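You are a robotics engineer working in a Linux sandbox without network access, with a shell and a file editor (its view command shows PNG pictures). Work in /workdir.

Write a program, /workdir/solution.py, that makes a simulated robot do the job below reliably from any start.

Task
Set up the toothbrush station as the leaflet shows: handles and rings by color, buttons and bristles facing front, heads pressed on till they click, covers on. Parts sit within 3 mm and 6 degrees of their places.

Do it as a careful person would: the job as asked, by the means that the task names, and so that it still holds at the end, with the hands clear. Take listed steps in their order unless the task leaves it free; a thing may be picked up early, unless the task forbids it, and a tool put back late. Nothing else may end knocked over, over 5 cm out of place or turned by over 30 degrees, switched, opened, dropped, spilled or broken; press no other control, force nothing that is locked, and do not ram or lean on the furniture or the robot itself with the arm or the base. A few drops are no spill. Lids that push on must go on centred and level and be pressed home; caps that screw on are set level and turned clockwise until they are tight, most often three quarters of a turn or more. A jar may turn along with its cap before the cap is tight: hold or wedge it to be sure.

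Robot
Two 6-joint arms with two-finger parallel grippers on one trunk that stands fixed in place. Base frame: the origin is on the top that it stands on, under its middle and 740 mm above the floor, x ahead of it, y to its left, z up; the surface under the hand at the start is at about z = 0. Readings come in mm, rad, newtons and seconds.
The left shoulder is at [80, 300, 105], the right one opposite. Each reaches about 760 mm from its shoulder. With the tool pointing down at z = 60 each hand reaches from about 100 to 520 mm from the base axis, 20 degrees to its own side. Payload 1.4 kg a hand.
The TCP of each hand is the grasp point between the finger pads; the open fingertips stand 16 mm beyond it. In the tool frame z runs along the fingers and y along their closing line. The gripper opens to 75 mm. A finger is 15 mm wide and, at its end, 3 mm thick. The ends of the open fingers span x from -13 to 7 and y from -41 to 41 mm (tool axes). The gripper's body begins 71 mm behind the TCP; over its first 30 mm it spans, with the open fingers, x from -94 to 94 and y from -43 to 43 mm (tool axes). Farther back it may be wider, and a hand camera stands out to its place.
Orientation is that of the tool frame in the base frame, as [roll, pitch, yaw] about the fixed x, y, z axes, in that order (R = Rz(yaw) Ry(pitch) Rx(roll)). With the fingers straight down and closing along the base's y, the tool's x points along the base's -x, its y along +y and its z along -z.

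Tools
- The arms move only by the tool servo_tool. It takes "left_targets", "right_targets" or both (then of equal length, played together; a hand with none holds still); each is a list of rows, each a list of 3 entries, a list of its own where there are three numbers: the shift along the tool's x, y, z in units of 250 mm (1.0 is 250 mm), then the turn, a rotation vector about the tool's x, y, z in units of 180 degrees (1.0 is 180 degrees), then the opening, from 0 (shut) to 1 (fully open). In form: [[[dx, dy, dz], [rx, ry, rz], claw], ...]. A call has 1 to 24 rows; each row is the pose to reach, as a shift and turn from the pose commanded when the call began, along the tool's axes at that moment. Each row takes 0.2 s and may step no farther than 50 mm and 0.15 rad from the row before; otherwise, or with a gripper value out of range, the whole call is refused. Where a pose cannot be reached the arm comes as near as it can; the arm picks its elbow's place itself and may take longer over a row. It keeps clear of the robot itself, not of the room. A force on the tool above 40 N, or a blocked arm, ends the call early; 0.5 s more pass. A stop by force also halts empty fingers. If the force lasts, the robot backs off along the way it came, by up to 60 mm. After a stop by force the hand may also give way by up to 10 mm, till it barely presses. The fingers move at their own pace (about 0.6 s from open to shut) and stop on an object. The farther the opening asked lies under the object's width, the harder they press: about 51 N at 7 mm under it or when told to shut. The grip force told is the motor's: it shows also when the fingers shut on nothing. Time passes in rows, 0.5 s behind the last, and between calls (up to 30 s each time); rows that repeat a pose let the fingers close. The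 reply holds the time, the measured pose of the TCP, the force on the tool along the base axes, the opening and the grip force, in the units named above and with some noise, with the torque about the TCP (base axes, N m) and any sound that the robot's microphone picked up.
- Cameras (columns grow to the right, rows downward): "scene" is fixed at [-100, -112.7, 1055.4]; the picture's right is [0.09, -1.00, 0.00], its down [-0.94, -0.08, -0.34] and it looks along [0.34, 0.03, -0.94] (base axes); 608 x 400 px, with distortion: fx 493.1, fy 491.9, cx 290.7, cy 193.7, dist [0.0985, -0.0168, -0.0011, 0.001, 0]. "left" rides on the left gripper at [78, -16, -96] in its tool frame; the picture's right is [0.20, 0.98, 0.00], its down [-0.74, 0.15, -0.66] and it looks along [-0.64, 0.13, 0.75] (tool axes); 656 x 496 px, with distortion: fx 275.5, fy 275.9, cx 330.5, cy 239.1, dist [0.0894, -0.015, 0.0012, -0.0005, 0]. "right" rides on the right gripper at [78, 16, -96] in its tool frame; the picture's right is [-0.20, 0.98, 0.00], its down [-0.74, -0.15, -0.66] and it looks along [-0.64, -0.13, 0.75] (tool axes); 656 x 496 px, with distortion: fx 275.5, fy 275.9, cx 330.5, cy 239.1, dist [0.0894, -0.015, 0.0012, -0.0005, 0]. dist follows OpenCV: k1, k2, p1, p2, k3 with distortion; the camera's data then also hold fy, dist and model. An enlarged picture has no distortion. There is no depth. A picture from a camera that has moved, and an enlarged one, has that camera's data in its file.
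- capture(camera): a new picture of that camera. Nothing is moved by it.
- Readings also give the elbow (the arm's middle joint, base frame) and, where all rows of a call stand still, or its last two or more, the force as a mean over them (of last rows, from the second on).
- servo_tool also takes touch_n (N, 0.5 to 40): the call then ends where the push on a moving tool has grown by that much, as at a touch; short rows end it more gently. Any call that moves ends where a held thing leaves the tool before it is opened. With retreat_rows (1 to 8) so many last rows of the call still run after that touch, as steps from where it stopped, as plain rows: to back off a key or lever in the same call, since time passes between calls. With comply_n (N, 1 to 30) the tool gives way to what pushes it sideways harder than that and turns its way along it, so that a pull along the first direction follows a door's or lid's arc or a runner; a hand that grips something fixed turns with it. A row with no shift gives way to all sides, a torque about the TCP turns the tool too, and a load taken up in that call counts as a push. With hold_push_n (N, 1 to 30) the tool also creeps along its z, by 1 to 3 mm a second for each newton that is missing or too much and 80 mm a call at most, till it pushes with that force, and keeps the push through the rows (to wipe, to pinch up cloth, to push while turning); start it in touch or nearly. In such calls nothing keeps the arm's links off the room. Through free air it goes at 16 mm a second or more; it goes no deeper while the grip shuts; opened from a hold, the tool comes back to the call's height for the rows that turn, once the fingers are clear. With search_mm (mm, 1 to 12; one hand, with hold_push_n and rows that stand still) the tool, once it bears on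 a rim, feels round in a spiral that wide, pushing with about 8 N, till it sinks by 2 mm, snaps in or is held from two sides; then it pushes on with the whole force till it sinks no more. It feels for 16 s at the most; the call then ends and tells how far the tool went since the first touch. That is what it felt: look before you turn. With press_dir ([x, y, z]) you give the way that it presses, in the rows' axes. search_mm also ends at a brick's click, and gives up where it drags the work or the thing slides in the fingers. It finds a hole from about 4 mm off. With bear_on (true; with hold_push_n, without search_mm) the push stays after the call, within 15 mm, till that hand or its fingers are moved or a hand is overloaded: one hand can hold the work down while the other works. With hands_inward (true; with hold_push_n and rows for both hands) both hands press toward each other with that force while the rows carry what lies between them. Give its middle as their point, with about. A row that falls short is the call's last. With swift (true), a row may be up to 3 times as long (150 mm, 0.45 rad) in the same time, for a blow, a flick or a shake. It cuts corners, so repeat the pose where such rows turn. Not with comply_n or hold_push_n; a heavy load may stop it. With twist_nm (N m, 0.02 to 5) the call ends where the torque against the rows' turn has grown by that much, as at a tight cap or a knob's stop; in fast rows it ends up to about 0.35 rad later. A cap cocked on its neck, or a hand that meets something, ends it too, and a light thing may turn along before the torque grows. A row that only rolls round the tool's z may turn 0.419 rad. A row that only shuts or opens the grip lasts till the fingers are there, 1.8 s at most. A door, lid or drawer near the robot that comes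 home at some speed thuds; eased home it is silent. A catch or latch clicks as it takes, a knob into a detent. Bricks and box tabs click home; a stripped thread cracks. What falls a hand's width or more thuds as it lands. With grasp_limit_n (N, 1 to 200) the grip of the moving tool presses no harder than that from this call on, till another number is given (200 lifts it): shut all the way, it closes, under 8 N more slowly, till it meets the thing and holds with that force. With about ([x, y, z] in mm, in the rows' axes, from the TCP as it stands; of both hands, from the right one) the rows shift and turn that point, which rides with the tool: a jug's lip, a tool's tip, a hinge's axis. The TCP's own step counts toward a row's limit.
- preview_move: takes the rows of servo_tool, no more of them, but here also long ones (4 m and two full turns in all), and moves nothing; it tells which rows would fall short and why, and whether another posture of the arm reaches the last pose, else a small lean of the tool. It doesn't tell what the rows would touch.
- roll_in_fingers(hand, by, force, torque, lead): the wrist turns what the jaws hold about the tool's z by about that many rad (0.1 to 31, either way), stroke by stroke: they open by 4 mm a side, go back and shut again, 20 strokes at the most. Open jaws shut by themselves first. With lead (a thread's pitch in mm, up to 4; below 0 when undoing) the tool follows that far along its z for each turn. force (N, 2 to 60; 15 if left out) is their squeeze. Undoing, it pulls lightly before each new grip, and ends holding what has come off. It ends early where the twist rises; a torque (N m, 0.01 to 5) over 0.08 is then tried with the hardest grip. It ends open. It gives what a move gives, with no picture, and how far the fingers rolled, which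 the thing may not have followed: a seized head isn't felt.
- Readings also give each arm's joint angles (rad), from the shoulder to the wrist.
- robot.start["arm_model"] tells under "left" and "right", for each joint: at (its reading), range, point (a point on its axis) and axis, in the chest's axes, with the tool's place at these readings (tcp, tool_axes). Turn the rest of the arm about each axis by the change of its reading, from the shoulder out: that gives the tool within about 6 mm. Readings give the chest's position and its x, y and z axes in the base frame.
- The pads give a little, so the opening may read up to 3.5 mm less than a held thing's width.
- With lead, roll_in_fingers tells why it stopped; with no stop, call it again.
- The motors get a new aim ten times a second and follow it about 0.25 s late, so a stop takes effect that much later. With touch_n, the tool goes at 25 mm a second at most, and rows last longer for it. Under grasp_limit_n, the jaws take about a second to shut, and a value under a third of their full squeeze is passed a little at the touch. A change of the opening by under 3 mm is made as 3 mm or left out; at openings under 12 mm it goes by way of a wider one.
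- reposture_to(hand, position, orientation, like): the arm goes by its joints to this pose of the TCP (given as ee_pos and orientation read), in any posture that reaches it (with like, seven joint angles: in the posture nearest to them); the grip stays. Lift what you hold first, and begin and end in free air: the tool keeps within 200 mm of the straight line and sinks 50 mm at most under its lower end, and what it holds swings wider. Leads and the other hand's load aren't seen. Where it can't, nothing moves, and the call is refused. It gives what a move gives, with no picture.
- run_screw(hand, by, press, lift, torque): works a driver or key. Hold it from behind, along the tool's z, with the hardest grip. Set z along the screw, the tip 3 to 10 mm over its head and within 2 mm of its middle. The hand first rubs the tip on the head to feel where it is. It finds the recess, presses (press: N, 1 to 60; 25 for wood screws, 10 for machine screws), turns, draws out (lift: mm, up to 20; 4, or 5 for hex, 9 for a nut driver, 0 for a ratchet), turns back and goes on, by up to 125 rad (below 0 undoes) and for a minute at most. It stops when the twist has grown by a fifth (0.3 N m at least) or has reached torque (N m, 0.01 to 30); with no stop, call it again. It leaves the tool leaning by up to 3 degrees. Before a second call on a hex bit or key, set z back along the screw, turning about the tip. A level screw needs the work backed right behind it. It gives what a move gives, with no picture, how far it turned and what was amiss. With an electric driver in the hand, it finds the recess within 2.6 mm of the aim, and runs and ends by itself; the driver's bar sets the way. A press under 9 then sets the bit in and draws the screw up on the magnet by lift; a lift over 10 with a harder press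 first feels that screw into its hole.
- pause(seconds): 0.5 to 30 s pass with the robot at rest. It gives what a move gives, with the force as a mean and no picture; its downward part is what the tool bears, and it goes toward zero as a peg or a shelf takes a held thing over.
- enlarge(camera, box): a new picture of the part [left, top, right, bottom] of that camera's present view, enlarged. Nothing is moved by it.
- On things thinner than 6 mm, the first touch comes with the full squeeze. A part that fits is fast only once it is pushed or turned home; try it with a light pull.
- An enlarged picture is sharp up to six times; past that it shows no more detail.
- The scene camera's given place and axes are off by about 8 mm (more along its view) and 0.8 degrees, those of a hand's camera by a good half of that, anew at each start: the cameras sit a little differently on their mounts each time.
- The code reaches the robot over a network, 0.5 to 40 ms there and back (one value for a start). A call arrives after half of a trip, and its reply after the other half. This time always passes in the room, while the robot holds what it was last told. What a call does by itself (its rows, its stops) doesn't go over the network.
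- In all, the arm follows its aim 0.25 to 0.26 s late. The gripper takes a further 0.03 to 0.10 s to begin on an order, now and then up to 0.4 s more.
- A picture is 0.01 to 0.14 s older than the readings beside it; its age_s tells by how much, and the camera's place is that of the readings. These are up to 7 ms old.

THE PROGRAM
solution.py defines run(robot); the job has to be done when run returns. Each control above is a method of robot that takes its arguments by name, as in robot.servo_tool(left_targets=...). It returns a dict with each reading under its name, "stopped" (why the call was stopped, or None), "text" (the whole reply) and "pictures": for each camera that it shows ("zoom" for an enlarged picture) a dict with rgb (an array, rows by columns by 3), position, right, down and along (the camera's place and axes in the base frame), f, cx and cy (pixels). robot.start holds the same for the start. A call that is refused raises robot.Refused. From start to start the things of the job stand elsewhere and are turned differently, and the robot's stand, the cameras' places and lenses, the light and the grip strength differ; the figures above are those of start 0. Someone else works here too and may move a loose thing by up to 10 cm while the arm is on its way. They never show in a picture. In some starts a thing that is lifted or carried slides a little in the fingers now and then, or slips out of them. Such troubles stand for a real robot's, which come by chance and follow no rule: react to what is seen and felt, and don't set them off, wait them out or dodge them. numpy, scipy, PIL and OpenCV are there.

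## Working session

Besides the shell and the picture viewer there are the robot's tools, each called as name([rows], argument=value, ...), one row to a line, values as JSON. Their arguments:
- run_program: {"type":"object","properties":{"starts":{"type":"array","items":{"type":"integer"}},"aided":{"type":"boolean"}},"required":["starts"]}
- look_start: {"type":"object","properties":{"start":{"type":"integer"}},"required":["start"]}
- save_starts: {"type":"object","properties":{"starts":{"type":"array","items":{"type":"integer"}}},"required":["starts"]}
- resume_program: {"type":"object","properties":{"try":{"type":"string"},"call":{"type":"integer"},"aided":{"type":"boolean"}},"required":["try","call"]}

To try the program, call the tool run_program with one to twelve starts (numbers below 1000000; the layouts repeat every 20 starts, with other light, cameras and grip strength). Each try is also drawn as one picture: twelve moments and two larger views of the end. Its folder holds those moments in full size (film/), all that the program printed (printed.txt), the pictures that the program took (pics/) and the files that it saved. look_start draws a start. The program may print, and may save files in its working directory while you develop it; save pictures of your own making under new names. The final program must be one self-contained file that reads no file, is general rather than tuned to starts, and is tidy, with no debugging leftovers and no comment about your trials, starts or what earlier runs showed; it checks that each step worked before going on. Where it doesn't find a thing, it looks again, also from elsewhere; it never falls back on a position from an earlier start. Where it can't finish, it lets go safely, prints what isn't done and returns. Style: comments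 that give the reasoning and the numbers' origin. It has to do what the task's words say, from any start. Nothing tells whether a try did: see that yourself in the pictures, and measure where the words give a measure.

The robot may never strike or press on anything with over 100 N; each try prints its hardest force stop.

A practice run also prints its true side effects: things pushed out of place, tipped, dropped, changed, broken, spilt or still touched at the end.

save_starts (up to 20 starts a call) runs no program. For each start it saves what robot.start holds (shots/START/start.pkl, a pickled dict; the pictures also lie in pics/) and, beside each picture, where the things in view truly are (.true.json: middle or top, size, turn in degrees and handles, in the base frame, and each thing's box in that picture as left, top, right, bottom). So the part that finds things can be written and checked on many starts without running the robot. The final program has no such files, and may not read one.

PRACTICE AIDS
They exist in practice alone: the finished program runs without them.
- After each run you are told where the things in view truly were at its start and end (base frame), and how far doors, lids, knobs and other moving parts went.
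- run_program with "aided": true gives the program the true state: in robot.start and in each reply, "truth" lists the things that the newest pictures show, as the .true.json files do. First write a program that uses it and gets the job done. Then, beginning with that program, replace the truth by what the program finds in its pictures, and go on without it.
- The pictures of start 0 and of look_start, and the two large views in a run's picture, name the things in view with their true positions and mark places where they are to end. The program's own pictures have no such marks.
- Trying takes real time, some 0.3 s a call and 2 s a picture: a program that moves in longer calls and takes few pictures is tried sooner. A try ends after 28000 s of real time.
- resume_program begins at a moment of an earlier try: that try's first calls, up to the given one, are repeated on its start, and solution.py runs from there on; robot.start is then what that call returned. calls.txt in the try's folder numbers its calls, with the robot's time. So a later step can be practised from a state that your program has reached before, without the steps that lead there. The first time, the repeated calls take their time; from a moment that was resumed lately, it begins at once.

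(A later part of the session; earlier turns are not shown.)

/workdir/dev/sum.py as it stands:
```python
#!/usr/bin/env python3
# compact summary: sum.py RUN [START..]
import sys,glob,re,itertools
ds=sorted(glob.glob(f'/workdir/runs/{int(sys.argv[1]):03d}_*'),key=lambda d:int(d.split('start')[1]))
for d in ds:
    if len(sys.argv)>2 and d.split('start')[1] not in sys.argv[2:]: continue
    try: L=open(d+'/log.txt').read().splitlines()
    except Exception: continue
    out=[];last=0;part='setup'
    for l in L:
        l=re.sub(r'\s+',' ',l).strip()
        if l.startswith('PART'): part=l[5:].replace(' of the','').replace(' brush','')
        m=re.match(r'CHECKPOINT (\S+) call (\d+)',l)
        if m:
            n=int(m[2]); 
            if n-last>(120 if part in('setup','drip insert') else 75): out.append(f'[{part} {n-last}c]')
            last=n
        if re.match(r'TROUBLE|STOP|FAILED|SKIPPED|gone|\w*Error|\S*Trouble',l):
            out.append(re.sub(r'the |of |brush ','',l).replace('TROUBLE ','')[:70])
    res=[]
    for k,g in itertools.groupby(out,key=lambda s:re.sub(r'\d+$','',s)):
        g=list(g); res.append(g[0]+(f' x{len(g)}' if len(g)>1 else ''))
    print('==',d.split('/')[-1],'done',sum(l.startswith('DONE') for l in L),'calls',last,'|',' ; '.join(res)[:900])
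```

run_program(starts=[2,11,33,21,23,24,27,28,30,32,29,37], aided=true)

```text
start 2: the program ran to its end; ended at 1542 s after 1252 calls; force stops 0; side effects: none; picture: runs/033_start2/film.png
truly, at the start (base frame, mm): toothbrush station middle [303.0, -217.0, 18.0], turned -91.0 degrees; drip insert middle [236.0, -555.0, 12.0], turned -82.0 degrees; rinsing tumbler middle [341.0, -608.0, 40.0], turned -82.0 degrees; travel toothpaste middle [323.0, -473.0, 47.0], turned -82.0 degrees; floss pot middle [332.0, -538.0, 21.0], turned -82.0 degrees; blue brush handle middle [401.0, 65.0, 74.0], turned -88.0 degrees; blue name ring middle [279.0, 122.0, 9.0], turned -88.0 degrees; bristle cover middle [220.0, 180.0, 19.0], turned -88.0 degrees; pink brush handle middle [398.0, 185.0, 74.0], turned -88.0 degrees; pink name ring middle [282.0, 2.0, 9.0], turned -88.0 degrees; bristle cover middle [206.0, 128.0, 19.0], turned 37.0 degrees; green brush handle middle [403.0, 5.0, 74.0], turned -88.0 degrees; green name ring middle [266.0, 164.0, 9.0], turned 104.0 degrees; bristle cover middle [223.0, 80.0, 19.0], turned -124.0 degrees; orange brush handle middle [400.0, 125.0, 74.0], turned -88.0 degrees; orange name ring middle [280.0, 62.0, 9.0], turned -88.0 degrees
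truly, at the end (base frame, mm): toothbrush station middle [214.0, -112.0, 18.0], turned 179.0 degrees; drip insert middle [215.0, -82.0, 20.0], turned 179.0 degrees; rinsing tumbler middle [269.0, -83.0, 52.0], turned -3.0 degrees; travel toothpaste middle [208.0, -81.0, 59.0], turned 176.0 degrees; floss pot middle [154.0, -81.0, 33.0], turned -23.0 degrees; blue brush handle middle [309.0, -152.0, 82.0], turned 176.0 degrees; blue name ring middle [309.0, -152.0, 129.0], turned -107.0 degrees; bristle cover middle [245.0, -146.0, 188.0], turned 177.0 degrees; pink brush handle middle [245.0, -151.0, 82.0], turned 178.0 degrees; pink name ring middle [246.0, -151.0, 129.0], turned -128.0 degrees; bristle cover middle [119.0, -145.0, 188.0], turned -11.0 degrees; green brush handle middle [181.0, -150.0, 82.0], turned -178.0 degrees; green name ring middle [181.0, -150.0, 129.0], turned 18.0 degrees; bristle cover middle [309.0, -147.0, 188.0], turned -180.0 degrees; orange brush handle middle [118.0, -149.0, 82.0], turned 178.0 degrees; orange name ring middle [118.0, -150.0, 129.0], turned -132.0 degrees
The station is set up.

start 11: the program ran to its end; ended at 1224 s after 1082 calls; force stops 0; side effects: none; picture: runs/033_start11/film.png
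truly, at the start (base frame, mm): toothbrush station middle [213.0, -154.0, 18.0], turned -90.0 degrees; drip insert middle [189.0, -454.0, 12.0], turned -87.0 degrees; rinsing tumbler middle [265.0, -531.0, 40.0], turned 21.0 degrees; travel toothpaste middle [281.0, -378.0, 47.0], turned -87.0 degrees; floss pot middle [285.0, -444.0, 21.0], turned -87.0 degrees; blue brush handle middle [353.0, 160.0, 74.0], turned -90.0 degrees; blue name ring middle [231.0, 236.0, 9.0], turned -3.0 degrees; bristle cover middle [175.0, 280.0, 19.0], turned -90.0 degrees; pink brush handle middle [353.0, 280.0, 74.0], turned -90.0 degrees; pink name ring middle [232.0, 100.0, 9.0], turned -90.0 degrees; bristle cover middle [175.0, 220.0, 19.0], turned -90.0 degrees; green brush handle middle [353.0, 100.0, 74.0], turned -90.0 degrees; green name ring middle [234.0, 294.0, 9.0], turned -134.0 degrees; bristle cover middle [175.0, 160.0, 19.0], turned -90.0 degrees; orange brush handle middle [353.0, 220.0, 74.0], turned -90.0 degrees; orange name ring middle [220.0, 172.0, 9.0], turned 105.0 degrees
truly, at the end (base frame, mm): toothbrush station middle [226.0, -113.0, 18.0], turned 178.0 degrees; drip insert middle [189.0, -454.0, 12.0], turned -87.0 degrees; rinsing tumbler middle [265.0, -531.0, 40.0], turned 21.0 degrees; travel toothpaste middle [281.0, -378.0, 47.0], turned -87.0 degrees; floss pot middle [285.0, -444.0, 21.0], turned -87.0 degrees; blue brush handle middle [321.0, -153.0, 82.0], turned 176.0 degrees; blue name ring middle [321.0, -153.0, 129.0], turned -101.0 degrees; bristle cover middle [129.0, -145.0, 188.0], turned 178.0 degrees; pink brush handle middle [257.0, -152.0, 82.0], turned 179.0 degrees; pink name ring middle [257.0, -152.0, 129.0], turned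 175.0 degrees; bristle cover middle [181.0, 219.0, 19.0], turned -91.0 degrees; green brush handle middle [193.0, -150.0, 82.0], turned 178.0 degrees; green name ring middle [193.0, -151.0, 129.0], turned 51.0 degrees; bristle cover middle [257.0, -148.0, 188.0], turned 178.0 degrees; orange brush handle middle [129.0, -148.0, 82.0], turned 178.0 degrees; orange name ring middle [129.0, -148.0, 129.0], turned 87.0 degrees
Stopped: the place of the cover of the blue brush is out of reach.
Not done: cover of the blue brush, drip insert, tumbler, toothpaste, floss.

start 33: the simulator could not run this start; take another

start 21: the program ran to its end; ended at 152 s after 83 calls; force stops 0; side effects: none; picture: runs/033_start21/film.png
truly, at the start (base frame, mm): toothbrush station middle [275.0, -80.0, 18.0], turned -16.0 degrees; drip insert middle [235.0, -459.0, 12.0], turned -82.0 degrees; rinsing tumbler middle [320.0, -529.0, 40.0], turned 113.0 degrees; travel toothpaste middle [320.0, -376.0, 47.0], turned -82.0 degrees; floss pot middle [309.0, -437.0, 21.0], turned 26.0 degrees; blue brush handle middle [403.0, 160.0, 74.0], turned -90.0 degrees; blue name ring middle [282.0, 220.0, 9.0], turned -90.0 degrees; bristle cover middle [212.0, 283.0, 19.0], turned 11.0 degrees; pink brush handle middle [403.0, 280.0, 74.0], turned -90.0 degrees; pink name ring middle [276.0, 107.0, 9.0], turned -73.0 degrees; bristle cover middle [225.0, 220.0, 19.0], turned -90.0 degrees; green brush handle middle [403.0, 100.0, 74.0], turned -90.0 degrees; green name ring middle [282.0, 280.0, 9.0], turned -90.0 degrees; bristle cover middle [225.0, 160.0, 19.0], turned -90.0 degrees; orange brush handle middle [403.0, 220.0, 74.0], turned -90.0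 degrees; orange name ring middle [288.0, 175.0, 9.0], turned 151.0 degrees
truly, at the end (base frame, mm): toothbrush station middle [210.0, -19.0, 18.0], turned 179.0 degrees; drip insert middle [235.0, -459.0, 12.0], turned -82.0 degrees; rinsing tumbler middle [320.0, -529.0, 40.0], turned 113.0 degrees; travel toothpaste middle [320.0, -376.0, 47.0], turned -82.0 degrees; floss pot middle [309.0, -437.0, 21.0], turned 26.0 degrees; blue brush handle middle [403.0, 160.0, 74.0], turned -90.0 degrees; blue name ring middle [282.0, 220.0, 9.0], turned -90.0 degrees; bristle cover middle [212.0, 283.0, 19.0], turned 11.0 degrees; pink brush handle middle [403.0, 280.0, 74.0], turned -90.0 degrees; pink name ring middle [276.0, 107.0, 9.0], turned -73.0 degrees; bristle cover middle [225.0, 220.0, 19.0], turned -90.0 degrees; green brush handle middle [403.0, 100.0, 74.0], turned -90.0 degrees; green name ring middle [282.0, 280.0, 9.0], turned -90.0 degrees; bristle cover middle [225.0, 160.0, 19.0], turned -90.0 degrees; orange brush handle middle [403.0, 220.0, 74.0], turned -90.0 degrees; orange name ring middle [288.0, 175.0, 9.0], turned 151.0 degrees
Stopped: the station can't be found.
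Not done: blue handle, pink handle, green handle, orange handle, blue ring, pink ring, green ring, orange ring, head of the blue brush, head of the pink brush, head of the green brush, head of the orange brush, cover of the blue brush, cover of the pink brush, cover of the green brush, cover of the orange brush, drip insert, tumbler, toothpaste, floss.

start 23: the program ran to its end; ended at 1442 s after 1185 calls; force stops 0; side effects: none; picture: runs/033_start23/film.png
truly, at the start (base frame, mm): toothbrush station middle [292.0, -64.0, 18.0], turned 164.0 degrees; drip insert middle [232.0, -452.0, 12.0], turned -95.0 degrees; rinsing tumbler middle [323.0, -526.0, 40.0], turned -95.0 degrees; travel toothpaste middle [335.0, -391.0, 47.0], turned -95.0 degrees; floss pot middle [329.0, -457.0, 21.0], turned -95.0 degrees; blue brush handle middle [403.0, 160.0, 74.0], turned -90.0 degrees; blue name ring middle [282.0, 220.0, 9.0], turned -90.0 degrees; bristle cover middle [227.0, 295.0, 19.0], turned -26.0 degrees; pink brush handle middle [403.0, 280.0, 74.0], turned -90.0 degrees; pink name ring middle [282.0, 100.0, 9.0], turned -90.0 degrees; bristle cover middle [244.0, 213.0, 19.0], turned 129.0 degrees; green brush handle middle [403.0, 100.0, 74.0], turned -90.0 degrees; green name ring middle [270.0, 291.0, 9.0], turned 34.0 degrees; bristle cover middle [225.0, 160.0, 19.0], turned -90.0 degrees; orange brush handle middle [403.0, 220.0, 74.0], turned -90.0 degrees; orange name ring middle [282.0, 160.0, 9.0], turned -90.0 degrees
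truly, at the end (base frame, mm): toothbrush station middle [204.0, -20.0, 18.0], turned -179.0 degrees; drip insert middle [205.0, 10.0, 20.0], turned -179.0 degrees; rinsing tumbler middle [260.0, 12.0, 52.0], turned -48.0 degrees; travel toothpaste middle [198.0, 9.0, 59.0], turned 5.0 degrees; floss pot middle [145.0, 9.0, 33.0], turned -75.0 degrees; blue brush handle middle [301.0, -55.0, 82.0], turned -179.0 degrees; blue name ring middle [301.0, -55.0, 129.0], turned 157.0 degrees; bristle cover middle [111.0, -58.0, 188.0], turned -180.0 degrees; pink brush handle middle [238.0, -57.0, 82.0], turned -179.0 degrees; pink name ring middle [238.0, -58.0, 129.0], turned -134.0 degrees; bristle cover middle [237.0, -53.0, 188.0], turned 2.0 degrees; green brush handle middle [173.0, -59.0, 82.0], turned -179.0 degrees; green name ring middle [173.0, -58.0, 129.0], turned -134.0 degrees; bristle cover middle [300.0, -51.0, 188.0], turned -179.0 degrees; orange brush handle middle [109.0, -60.0, 82.0], turned -179.0 degrees; orange name ring middle [110.0, -61.0, 129.0], turned -156.0 degrees
The station is set up.

start 24: the program ran to its end; ended at 1337 s after 1075 calls; force stops 0; side effects: none; picture: runs/033_start24/film.png
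truly, at the start (base frame, mm): toothbrush station middle [282.0, -116.0, 18.0], turned -120.0 degrees; drip insert middle [231.0, -459.0, 12.0], turned -86.0 degrees; rinsing tumbler middle [332.0, -518.0, 40.0], turned -86.0 degrees; travel toothpaste middle [322.0, -382.0, 47.0], turned -86.0 degrees; floss pot middle [327.0, -448.0, 21.0], turned -86.0 degrees; blue brush handle middle [403.0, 160.0, 74.0], turned -90.0 degrees; blue name ring middle [282.0, 220.0, 9.0], turned -90.0 degrees; bristle cover middle [225.0, 280.0, 19.0], turned -90.0 degrees; pink brush handle middle [403.0, 280.0, 74.0], turned -90.0 degrees; pink name ring middle [282.0, 100.0, 9.0], turned -90.0 degrees; bristle cover middle [225.0, 220.0, 19.0], turned -90.0 degrees; green brush handle middle [403.0, 100.0, 74.0], turned -90.0 degrees; green name ring middle [270.0, 282.0, 9.0], turned 138.0 degrees; bristle cover middle [225.0, 160.0, 19.0], turned -90.0 degrees; orange brush handle middle [403.0, 220.0, 74.0], turned -90.0 degrees; orange name ring middle [282.0, 160.0, 9.0], turned -90.0 degrees
truly, at the end (base frame, mm): toothbrush station middle [220.0, -19.0, 18.0], turned -179.0 degrees; drip insert middle [219.0, 11.0, 20.0], turned -179.0 degrees; rinsing tumbler middle [274.0, 13.0, 52.0], turned -40.0 degrees; travel toothpaste middle [212.0, 12.0, 59.0], turned 179.0 degrees; floss pot middle [158.0, 11.0, 33.0], turned -36.0 degrees; blue brush handle middle [316.0, -55.0, 82.0], turned -178.0 degrees; blue name ring middle [316.0, -55.0, 129.0], turned 155.0 degrees; bristle cover middle [123.0, -55.0, 188.0], turned 180.0 degrees; pink brush handle middle [252.0, -56.0, 82.0], turned -180.0 degrees; pink name ring middle [251.0, -57.0, 129.0], turned -135.0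 degrees; bristle cover middle [189.0, -53.0, 188.0], turned -179.0 degrees; green brush handle middle [188.0, -57.0, 82.0], turned 179.0 degrees; bristle cover middle [316.0, -53.0, 188.0], turned -180.0 degrees; orange brush handle middle [124.0, -58.0, 82.0], turned 180.0 degrees; orange name ring middle [124.0, -58.0, 129.0], turned 165.0 degrees; bristle cover middle [251.0, -52.0, 188.0], turned -179.0 degrees
The station is set up.

start 27: the program ran to its end; ended at 1572 s after 1319 calls; force stops 0; side effects: none; picture: runs/033_start27/film.png
truly, at the start (base frame, mm): toothbrush station middle [267.0, -64.0, 18.0], turned -175.0 degrees; drip insert middle [233.0, -441.0, 12.0], turned -90.0 degrees; rinsing tumbler middle [330.0, -507.0, 40.0], turned -90.0 degrees; travel toothpaste middle [331.0, -371.0, 47.0], turned -90.0 degrees; floss pot middle [330.0, -437.0, 21.0], turned -90.0 degrees; blue brush handle middle [403.0, 160.0, 74.0], turned -90.0 degrees; blue name ring middle [282.0, 220.0, 9.0], turned -90.0 degrees; bristle cover middle [218.0, 298.0, 19.0], turned 98.0 degrees; pink brush handle middle [403.0, 280.0, 74.0], turned -90.0 degrees; pink name ring middle [282.0, 100.0, 9.0], turned -90.0 degrees; bristle cover middle [225.0, 220.0, 19.0], turned -90.0 degrees; green brush handle middle [403.0, 100.0, 74.0], turned -90.0 degrees; green name ring middle [282.0, 280.0, 9.0], turned -90.0 degrees; bristle cover middle [216.0, 145.0, 19.0], turned 100.0 degrees; orange brush handle middle [403.0, 220.0, 74.0], turned -90.0 degrees; orange name ring middle [282.0, 160.0, 9.0], turned -90.0 degrees
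truly, at the end (base frame, mm): toothbrush station middle [216.0, -21.0, 18.0], turned 178.0 degrees; drip insert middle [216.0, 9.0, 20.0], turned 178.0 degrees; rinsing tumbler middle [271.0, 8.0, 52.0], turned -50.0 degrees; travel toothpaste middle [211.0, 9.0, 59.0], turned -2.0 degrees; floss pot middle [156.0, 11.0, 33.0], turned -78.0 degrees; blue brush handle middle [311.0, -62.0, 82.0], turned 178.0 degrees; blue name ring middle [311.0, -62.0, 129.0], turned -141.0 degrees; bristle cover middle [117.0, -52.0, 188.0], turned -4.0 degrees; pink brush handle middle [247.0, -60.0, 82.0], turned 176.0 degrees; pink name ring middle [247.0, -59.0, 129.0], turned -134.0 degrees; bristle cover middle [182.0, -54.0, 188.0], turned 176.0 degrees; green brush handle middle [183.0, -58.0, 82.0], turned 177.0 degrees; green name ring middle [183.0, -58.0, 129.0], turned -179.0 degrees; bristle cover middle [310.0, -58.0, 188.0], turned -4.0 degrees; orange brush handle middle [118.0, -55.0, 82.0], turned 177.0 degrees; orange name ring middle [118.0, -55.0, 129.0], turned -148.0 degrees
The station is set up.

start 28: the program ran to its end; ended at 669 s after 495 calls; force stops 0; side effects: none; picture: runs/033_start28/film.png
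truly, at the start (base frame, mm): toothbrush station middle [293.0, -147.0, 18.0], turned -76.0 degrees; drip insert middle [239.0, -423.0, 12.0], turned -94.0 degrees; rinsing tumbler middle [332.0, -495.0, 40.0], turned -94.0 degrees; travel toothpaste middle [340.0, -359.0, 47.0], turned -94.0 degrees; floss pot middle [336.0, -425.0, 21.0], turned -94.0 degrees; blue brush handle middle [403.0, 160.0, 74.0], turned -90.0 degrees; blue name ring middle [282.0, 220.0, 9.0], turned -90.0 degrees; bristle cover middle [225.0, 280.0, 19.0], turned -90.0 degrees; pink brush handle middle [403.0, 280.0, 74.0], turned -90.0 degrees; pink name ring middle [282.0, 100.0, 9.0], turned -90.0 degrees; bristle cover middle [225.0, 220.0, 19.0], turned -90.0 degrees; green brush handle middle [403.0, 100.0, 74.0], turned -90.0 degrees; green name ring middle [274.0, 298.0, 9.0], turned -157.0 degrees; bristle cover middle [225.0, 160.0, 19.0], turned -90.0 degrees; orange brush handle middle [403.0, 220.0, 74.0], turned -90.0 degrees; orange name ring middle [269.0, 174.0, 9.0], turned -172.0 degrees
truly, at the end (base frame, mm): toothbrush station middle [205.0, -13.0, 18.0], turned 179.0 degrees; drip insert middle [239.0, -423.0, 12.0], turned -94.0 degrees; rinsing tumbler middle [332.0, -495.0, 40.0], turned -94.0 degrees; travel toothpaste middle [340.0, -359.0, 47.0], turned -94.0 degrees; floss pot middle [336.0, -425.0, 21.0], turned -94.0 degrees; bristle cover middle [225.0, 280.0, 19.0], turned -90.0 degrees; bristle cover middle [225.0, 220.0, 19.0], turned -90.0 degrees; green brush handle middle [172.0, -50.0, 82.0], turned 178.0 degrees; green name ring middle [274.0, 298.0, 9.0], turned -157.0 degrees; bristle cover middle [225.0, 160.0, 19.0], turned -90.0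 degrees; orange brush handle middle [109.0, -49.0, 82.0], turned 179.0 degrees; orange name ring middle [109.0, -49.0, 129.0], turned 169.0 degrees; bristle cover middle [225.0, 100.0, 19.0], turned -90.0 degrees; sonic brush head middle [339.0, 280.0, 37.0], turned -90.0 degrees; sonic brush head middle [339.0, 220.0, 37.0], turned -90.0 degrees; sonic brush head middle [339.0, 160.0, 37.0], turned -90.0 degrees
Stopped: the green ring can't be gripped where it stands.
Not done: green ring, head of the blue brush, head of the pink brush, head of the green brush, head of the orange brush, cover of the blue brush, cover of the pink brush, cover of the green brush, cover of the orange brush, drip insert, tumbler, toothpaste, floss.

start 30: the program ran to its end; ended at 2990 s after 1769 calls; force stops 0; side effects: none; picture: runs/033_start30/film.png
truly, at the start (base frame, mm): toothbrush station middle [275.0, -107.0, 18.0], turned 153.0 degrees; drip insert middle [245.0, -436.0, 12.0], turned 97.0 degrees; rinsing tumbler middle [334.0, -502.0, 40.0], turned -89.0 degrees; travel toothpaste middle [331.0, -366.0, 47.0], turned -89.0 degrees; floss pot middle [332.0, -432.0, 21.0], turned -89.0 degrees; blue brush handle middle [401.0, 169.0, 74.0], turned -90.0 degrees; blue name ring middle [280.0, 228.0, 9.0], turned -90.0 degrees; bristle cover middle [223.0, 288.0, 19.0], turned -90.0 degrees; pink brush handle middle [401.0, 289.0, 74.0], turned -90.0 degrees; pink name ring middle [271.0, 118.0, 9.0], turned -81.0 degrees; bristle cover middle [223.0, 228.0, 19.0], turned -90.0 degrees; green brush handle middle [401.0, 109.0, 74.0], turned -90.0 degrees; green name ring middle [280.0, 288.0, 9.0], turned -90.0 degrees; bristle cover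 middle [223.0, 168.0, 19.0], turned -90.0 degrees; orange brush handle middle [401.0, 229.0, 74.0], turned -90.0 degrees; orange name ring middle [280.0, 168.0, 9.0], turned -90.0 degrees
truly, at the end (base frame, mm): toothbrush station middle [220.0, -4.0, 18.0], turned -179.0 degrees; drip insert middle [245.0, -436.0, 12.0], turned 97.0 degrees; rinsing tumbler middle [334.0, -502.0, 40.0], turned -89.0 degrees; travel toothpaste middle [331.0, -366.0, 47.0], turned -89.0 degrees; floss pot middle [332.0, -432.0, 21.0], turned -89.0 degrees; blue brush handle middle [317.0, -40.0, 82.0], turned -180.0 degrees; blue name ring middle [318.0, -40.0, 129.0], turned 158.0 degrees; bristle cover middle [233.0, 308.0, 19.0], turned -90.0 degrees; pink brush handle middle [253.0, -41.0, 82.0], turned -179.0 degrees; pink name ring middle [322.0, 199.0, 9.0], turned -52.0 degrees; bristle cover middle [232.0, 248.0, 19.0], turned -91.0 degrees; green brush handle middle [189.0, -42.0, 82.0], turned -179.0 degrees; green name ring middle [322.0, 246.0, 9.0], turned -93.0 degrees; bristle cover middle [230.0, 180.0, 19.0], turned -112.0 degrees; orange brush handle middle [126.0, -44.0, 82.0], turned -179.0 degrees; orange name ring middle [126.0, -43.0, 129.0], turned 165.0 degrees
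Stopped: the place of the pink ring can't be made out; the place of the green ring can't be made out.
Not done: pink ring, green ring, head of the blue brush, head of the pink brush, head of the green brush, head of the orange brush, cover of the blue brush, cover of the pink brush, cover of the green brush, cover of the orange brush, drip insert, tumbler, toothpaste, floss.

start 32: the program ran to its end; ended at 1413 s after 1150 calls; force stops 0; side effects: none; picture: runs/033_start32/film.png
truly, at the start (base frame, mm): toothbrush station middle [274.0, -131.0, 18.0], turned -101.0 degrees; drip insert middle [240.0, -430.0, 12.0], turned -90.0 degrees; rinsing tumbler middle [337.0, -496.0, 40.0], turned -90.0 degrees; travel toothpaste middle [337.0, -360.0, 47.0], turned -90.0 degrees; floss pot middle [335.0, -565.0, 17.0], turned -56.0 degrees; blue brush handle middle [403.0, 160.0, 74.0], turned -90.0 degrees; blue name ring middle [282.0, 220.0, 9.0], turned -90.0 degrees; bristle cover middle [225.0, 280.0, 19.0], turned -90.0 degrees; pink brush handle middle [403.0, 280.0, 74.0], turned -90.0 degrees; pink name ring middle [282.0, 100.0, 9.0], turned -90.0 degrees; bristle cover middle [225.0, 220.0, 19.0], turned -90.0 degrees; green brush handle middle [403.0, 100.0, 74.0], turned -90.0 degrees; green name ring middle [282.0, 280.0, 9.0], turned -90.0 degrees; bristle cover middle [225.0, 160.0, 19.0], turned -90.0 degrees; orange brush handle middle [403.0, 220.0, 74.0], turned -90.0 degrees; orange name ring middle [282.0, 160.0, 9.0], turned -90.0 degrees
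truly, at the end (base frame, mm): toothbrush station middle [215.0, -18.0, 18.0], turned -179.0 degrees; drip insert middle [215.0, 12.0, 20.0], turned -179.0 degrees; rinsing tumbler middle [269.0, 14.0, 52.0], turned -46.0 degrees; travel toothpaste middle [209.0, 12.0, 59.0], turned 1.0 degrees; floss pot middle [156.0, 12.0, 33.0], turned 13.0 degrees; blue brush handle middle [312.0, -54.0, 82.0], turned -179.0 degrees; blue name ring middle [312.0, -54.0, 129.0], turned 158.0 degrees; bristle cover middle [121.0, -53.0, 188.0], turned -179.0 degrees; pink brush handle middle [248.0, -55.0, 82.0], turned -178.0 degrees; pink name ring middle [247.0, -54.0, 129.0], turned -112.0 degrees; bristle cover middle [185.0, -53.0, 188.0], turned 179.0 degrees; green brush handle middle [184.0, -56.0, 82.0], turned 180.0 degrees; bristle cover middle [310.0, -49.0, 188.0], turned -180.0 degrees; orange brush handle middle [120.0, -57.0, 82.0], turned -179.0 degrees; orange name ring middle [120.0, -57.0, 129.0], turned -150.0 degrees; bristle cover middle [248.0, -52.0, 188.0], turned 0.0 degrees
The station is set up.

start 29: the program ran to its end; ended at 1409 s after 1153 calls; force stops 0; side effects: none; picture: runs/033_start29/film.png
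truly, at the start (base frame, mm): toothbrush station middle [246.0, -135.0, 18.0], turned -83.0 degrees; drip insert middle [232.0, -427.0, 12.0], turned -89.0 degrees; rinsing tumbler middle [330.0, -492.0, 40.0], turned -89.0 degrees; travel toothpaste middle [329.0, -356.0, 47.0], turned -89.0 degrees; floss pot middle [230.0, -563.0, 17.0], turned -31.0 degrees; blue brush handle middle [403.0, 160.0, 74.0], turned -90.0 degrees; blue name ring middle [282.0, 220.0, 9.0], turned -90.0 degrees; bristle cover middle [225.0, 280.0, 19.0], turned -90.0 degrees; pink brush handle middle [403.0, 280.0, 74.0], turned -90.0 degrees; pink name ring middle [282.0, 100.0, 9.0], turned -90.0 degrees; bristle cover middle [225.0, 220.0, 19.0], turned -90.0 degrees; green brush handle middle [403.0, 100.0, 74.0], turned -90.0 degrees; green name ring middle [282.0, 280.0, 9.0], turned -90.0 degrees; bristle cover middle [227.0, 174.0, 19.0], turned 0.0 degrees; orange brush handle middle [403.0, 220.0, 74.0], turned -90.0 degrees; orange name ring middle [282.0, 160.0, 9.0], turned -90.0 degrees
truly, at the end (base frame, mm): toothbrush station middle [208.0, -19.0, 18.0], turned -180.0 degrees; drip insert middle [207.0, 11.0, 20.0], turned -180.0 degrees; rinsing tumbler middle [263.0, 12.0, 52.0], turned -63.0 degrees; travel toothpaste middle [200.0, 12.0, 59.0], turned 178.0 degrees; floss pot middle [146.0, 12.0, 33.0], turned 46.0 degrees; blue brush handle middle [304.0, -56.0, 82.0], turned 179.0 degrees; blue name ring middle [305.0, -56.0, 129.0], turned 158.0 degrees; bristle cover middle [114.0, -53.0, 188.0], turned 179.0 degrees; pink brush handle middle [241.0, -56.0, 82.0], turned -179.0 degrees; pink name ring middle [241.0, -56.0, 129.0], turned -138.0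 degrees; bristle cover middle [176.0, -52.0, 188.0], turned 180.0 degrees; green brush handle middle [176.0, -57.0, 82.0], turned 179.0 degrees; green name ring middle [177.0, -57.0, 129.0], turned 155.0 degrees; bristle cover middle [240.0, -52.0, 188.0], turned 0.0 degrees; orange brush handle middle [113.0, -57.0, 82.0], turned -179.0 degrees; orange name ring middle [114.0, -57.0, 129.0], turned 166.0 degrees
The station is set up.

start 37: the program ran to its end; ended at 1523 s after 1255 calls; force stops 0; side effects: none; picture: runs/033_start37/film.png
truly, at the start (base frame, mm): toothbrush station middle [247.0, -115.0, 18.0], turned -83.0 degrees; drip insert middle [190.0, -430.0, 12.0], turned -90.0 degrees; rinsing tumbler middle [234.0, -569.0, 36.0], turned 62.0 degrees; travel toothpaste middle [287.0, -360.0, 47.0], turned -90.0 degrees; floss pot middle [287.0, -426.0, 21.0], turned -90.0 degrees; blue brush handle middle [353.0, 160.0, 74.0], turned -90.0 degrees; blue name ring middle [232.0, 220.0, 9.0], turned -90.0 degrees; bristle cover middle [191.0, 261.0, 19.0], turned 84.0 degrees; pink brush handle middle [353.0, 280.0, 74.0], turned -90.0 degrees; pink name ring middle [232.0, 100.0, 9.0], turned -90.0 degrees; bristle cover middle [175.0, 220.0, 19.0], turned -90.0 degrees; green brush handle middle [353.0, 100.0, 74.0], turned -90.0 degrees; green name ring middle [232.0, 280.0, 9.0], turned -90.0 degrees; bristle cover middle [175.0, 160.0, 19.0], turned -90.0 degrees; orange brush handle middle [353.0, 220.0, 74.0], turned -90.0 degrees; orange name ring middle [232.0, 160.0, 9.0], turned -90.0 degrees
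truly, at the end (base frame, mm): toothbrush station middle [225.0, -17.0, 18.0], turned -179.0 degrees; drip insert middle [225.0, 13.0, 20.0], turned -179.0 degrees; rinsing tumbler middle [281.0, 13.0, 52.0], turned 142.0 degrees; travel toothpaste middle [220.0, 13.0, 59.0], turned 1.0 degrees; floss pot middle [165.0, 12.0, 33.0], turned 9.0 degrees; blue brush handle middle [321.0, -53.0, 82.0], turned -179.0 degrees; blue name ring middle [322.0, -52.0, 129.0], turned 154.0 degrees; bristle cover middle [130.0, -53.0, 188.0], turned 0.0 degrees; pink brush handle middle [257.0, -54.0, 82.0], turned 180.0 degrees; pink name ring middle [258.0, -54.0, 129.0], turned -122.0 degrees; bristle cover middle [194.0, -52.0, 188.0], turned -179.0 degrees; green brush handle middle [194.0, -56.0, 82.0], turned -179.0 degrees; bristle cover middle [323.0, -48.0, 188.0], turned -179.0 degrees; orange brush handle middle [131.0, -57.0, 82.0], turned -179.0 degrees; orange name ring middle [130.0, -57.0, 129.0], turned 159.0 degrees; bristle cover middle [258.0, -50.0, 188.0], turned -179.0 degrees
The station is set up.
```

```bash
cd /workdir; df -h . | tail -1; ls runs | tail -15; python3 dev/sum.py 33 2>&1 | cut -c1-220 | head -120
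```

```text
/dev/vda        252G   29G   53G  36% /
032_start5
032_start6
032_start9
033_start11
033_start2
033_start21
033_start23
033_start24
033_start27
033_start28
033_start29
033_start30
033_start32
033_start37
nopost_2.ckpt
== 033_start2 done 20 calls 1251 | left arm can't reach [ 303. -145. 156.] 327 ; [blue ring 100c] ; gone ['head blue brush'] 482 ; STOP call 789 right out reach [ 142.84 -236.34 256.41] [-0.3 0.2 0.7] ; STOP call 1016 ri
== 033_start11 done 15 calls 1081 | [blue handle 99c] ; [blue ring 93c] ; place cover blue is out reach 822 x4 ; FAILED cover blue place cover blue is out reach ; [cover pink 84c] ; [cover green 92c] ; cover orange can't
== 033_start21 done 0 calls 0 | 
== 033_start23 done 20 calls 1184 | pink handle doesn't sit right 169
== 033_start24 done 20 calls 1074 | 
== 033_start27 done 20 calls 1318 | [cover pink 207c]
== 033_start28 done 7 calls 494 | gone ['head blue brush'] 300 ; green ring can't be gripped where it stands 353 x4 ; FAILED green ring green ring can't be gripped where it stands ; [orange ring 92c] ; green ring can't b
== 033_start29 done 20 calls 1152 | [setup 127c] ; cover green can't be reached from this side 756 ; [cover orange 76c]
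== 033_start30 done 6 calls 1758 | place pink ring can't be made out 389 x4 ; FAILED pink ring place pink ring can't be made out ; [pink ring 224c] ; place green ring can't be made out 619 x4 ; FAILED green ring place gr
== 033_start32 done 20 calls 1149 | drip insert slipped out fingers 855 ; [tumbler 89c]
== 033_start37 done 20 calls 1254 | gone ['head pink brush'] 345 ; [pink ring 85c] ; [cover blue 85c] ; [toothpaste 84c]
```

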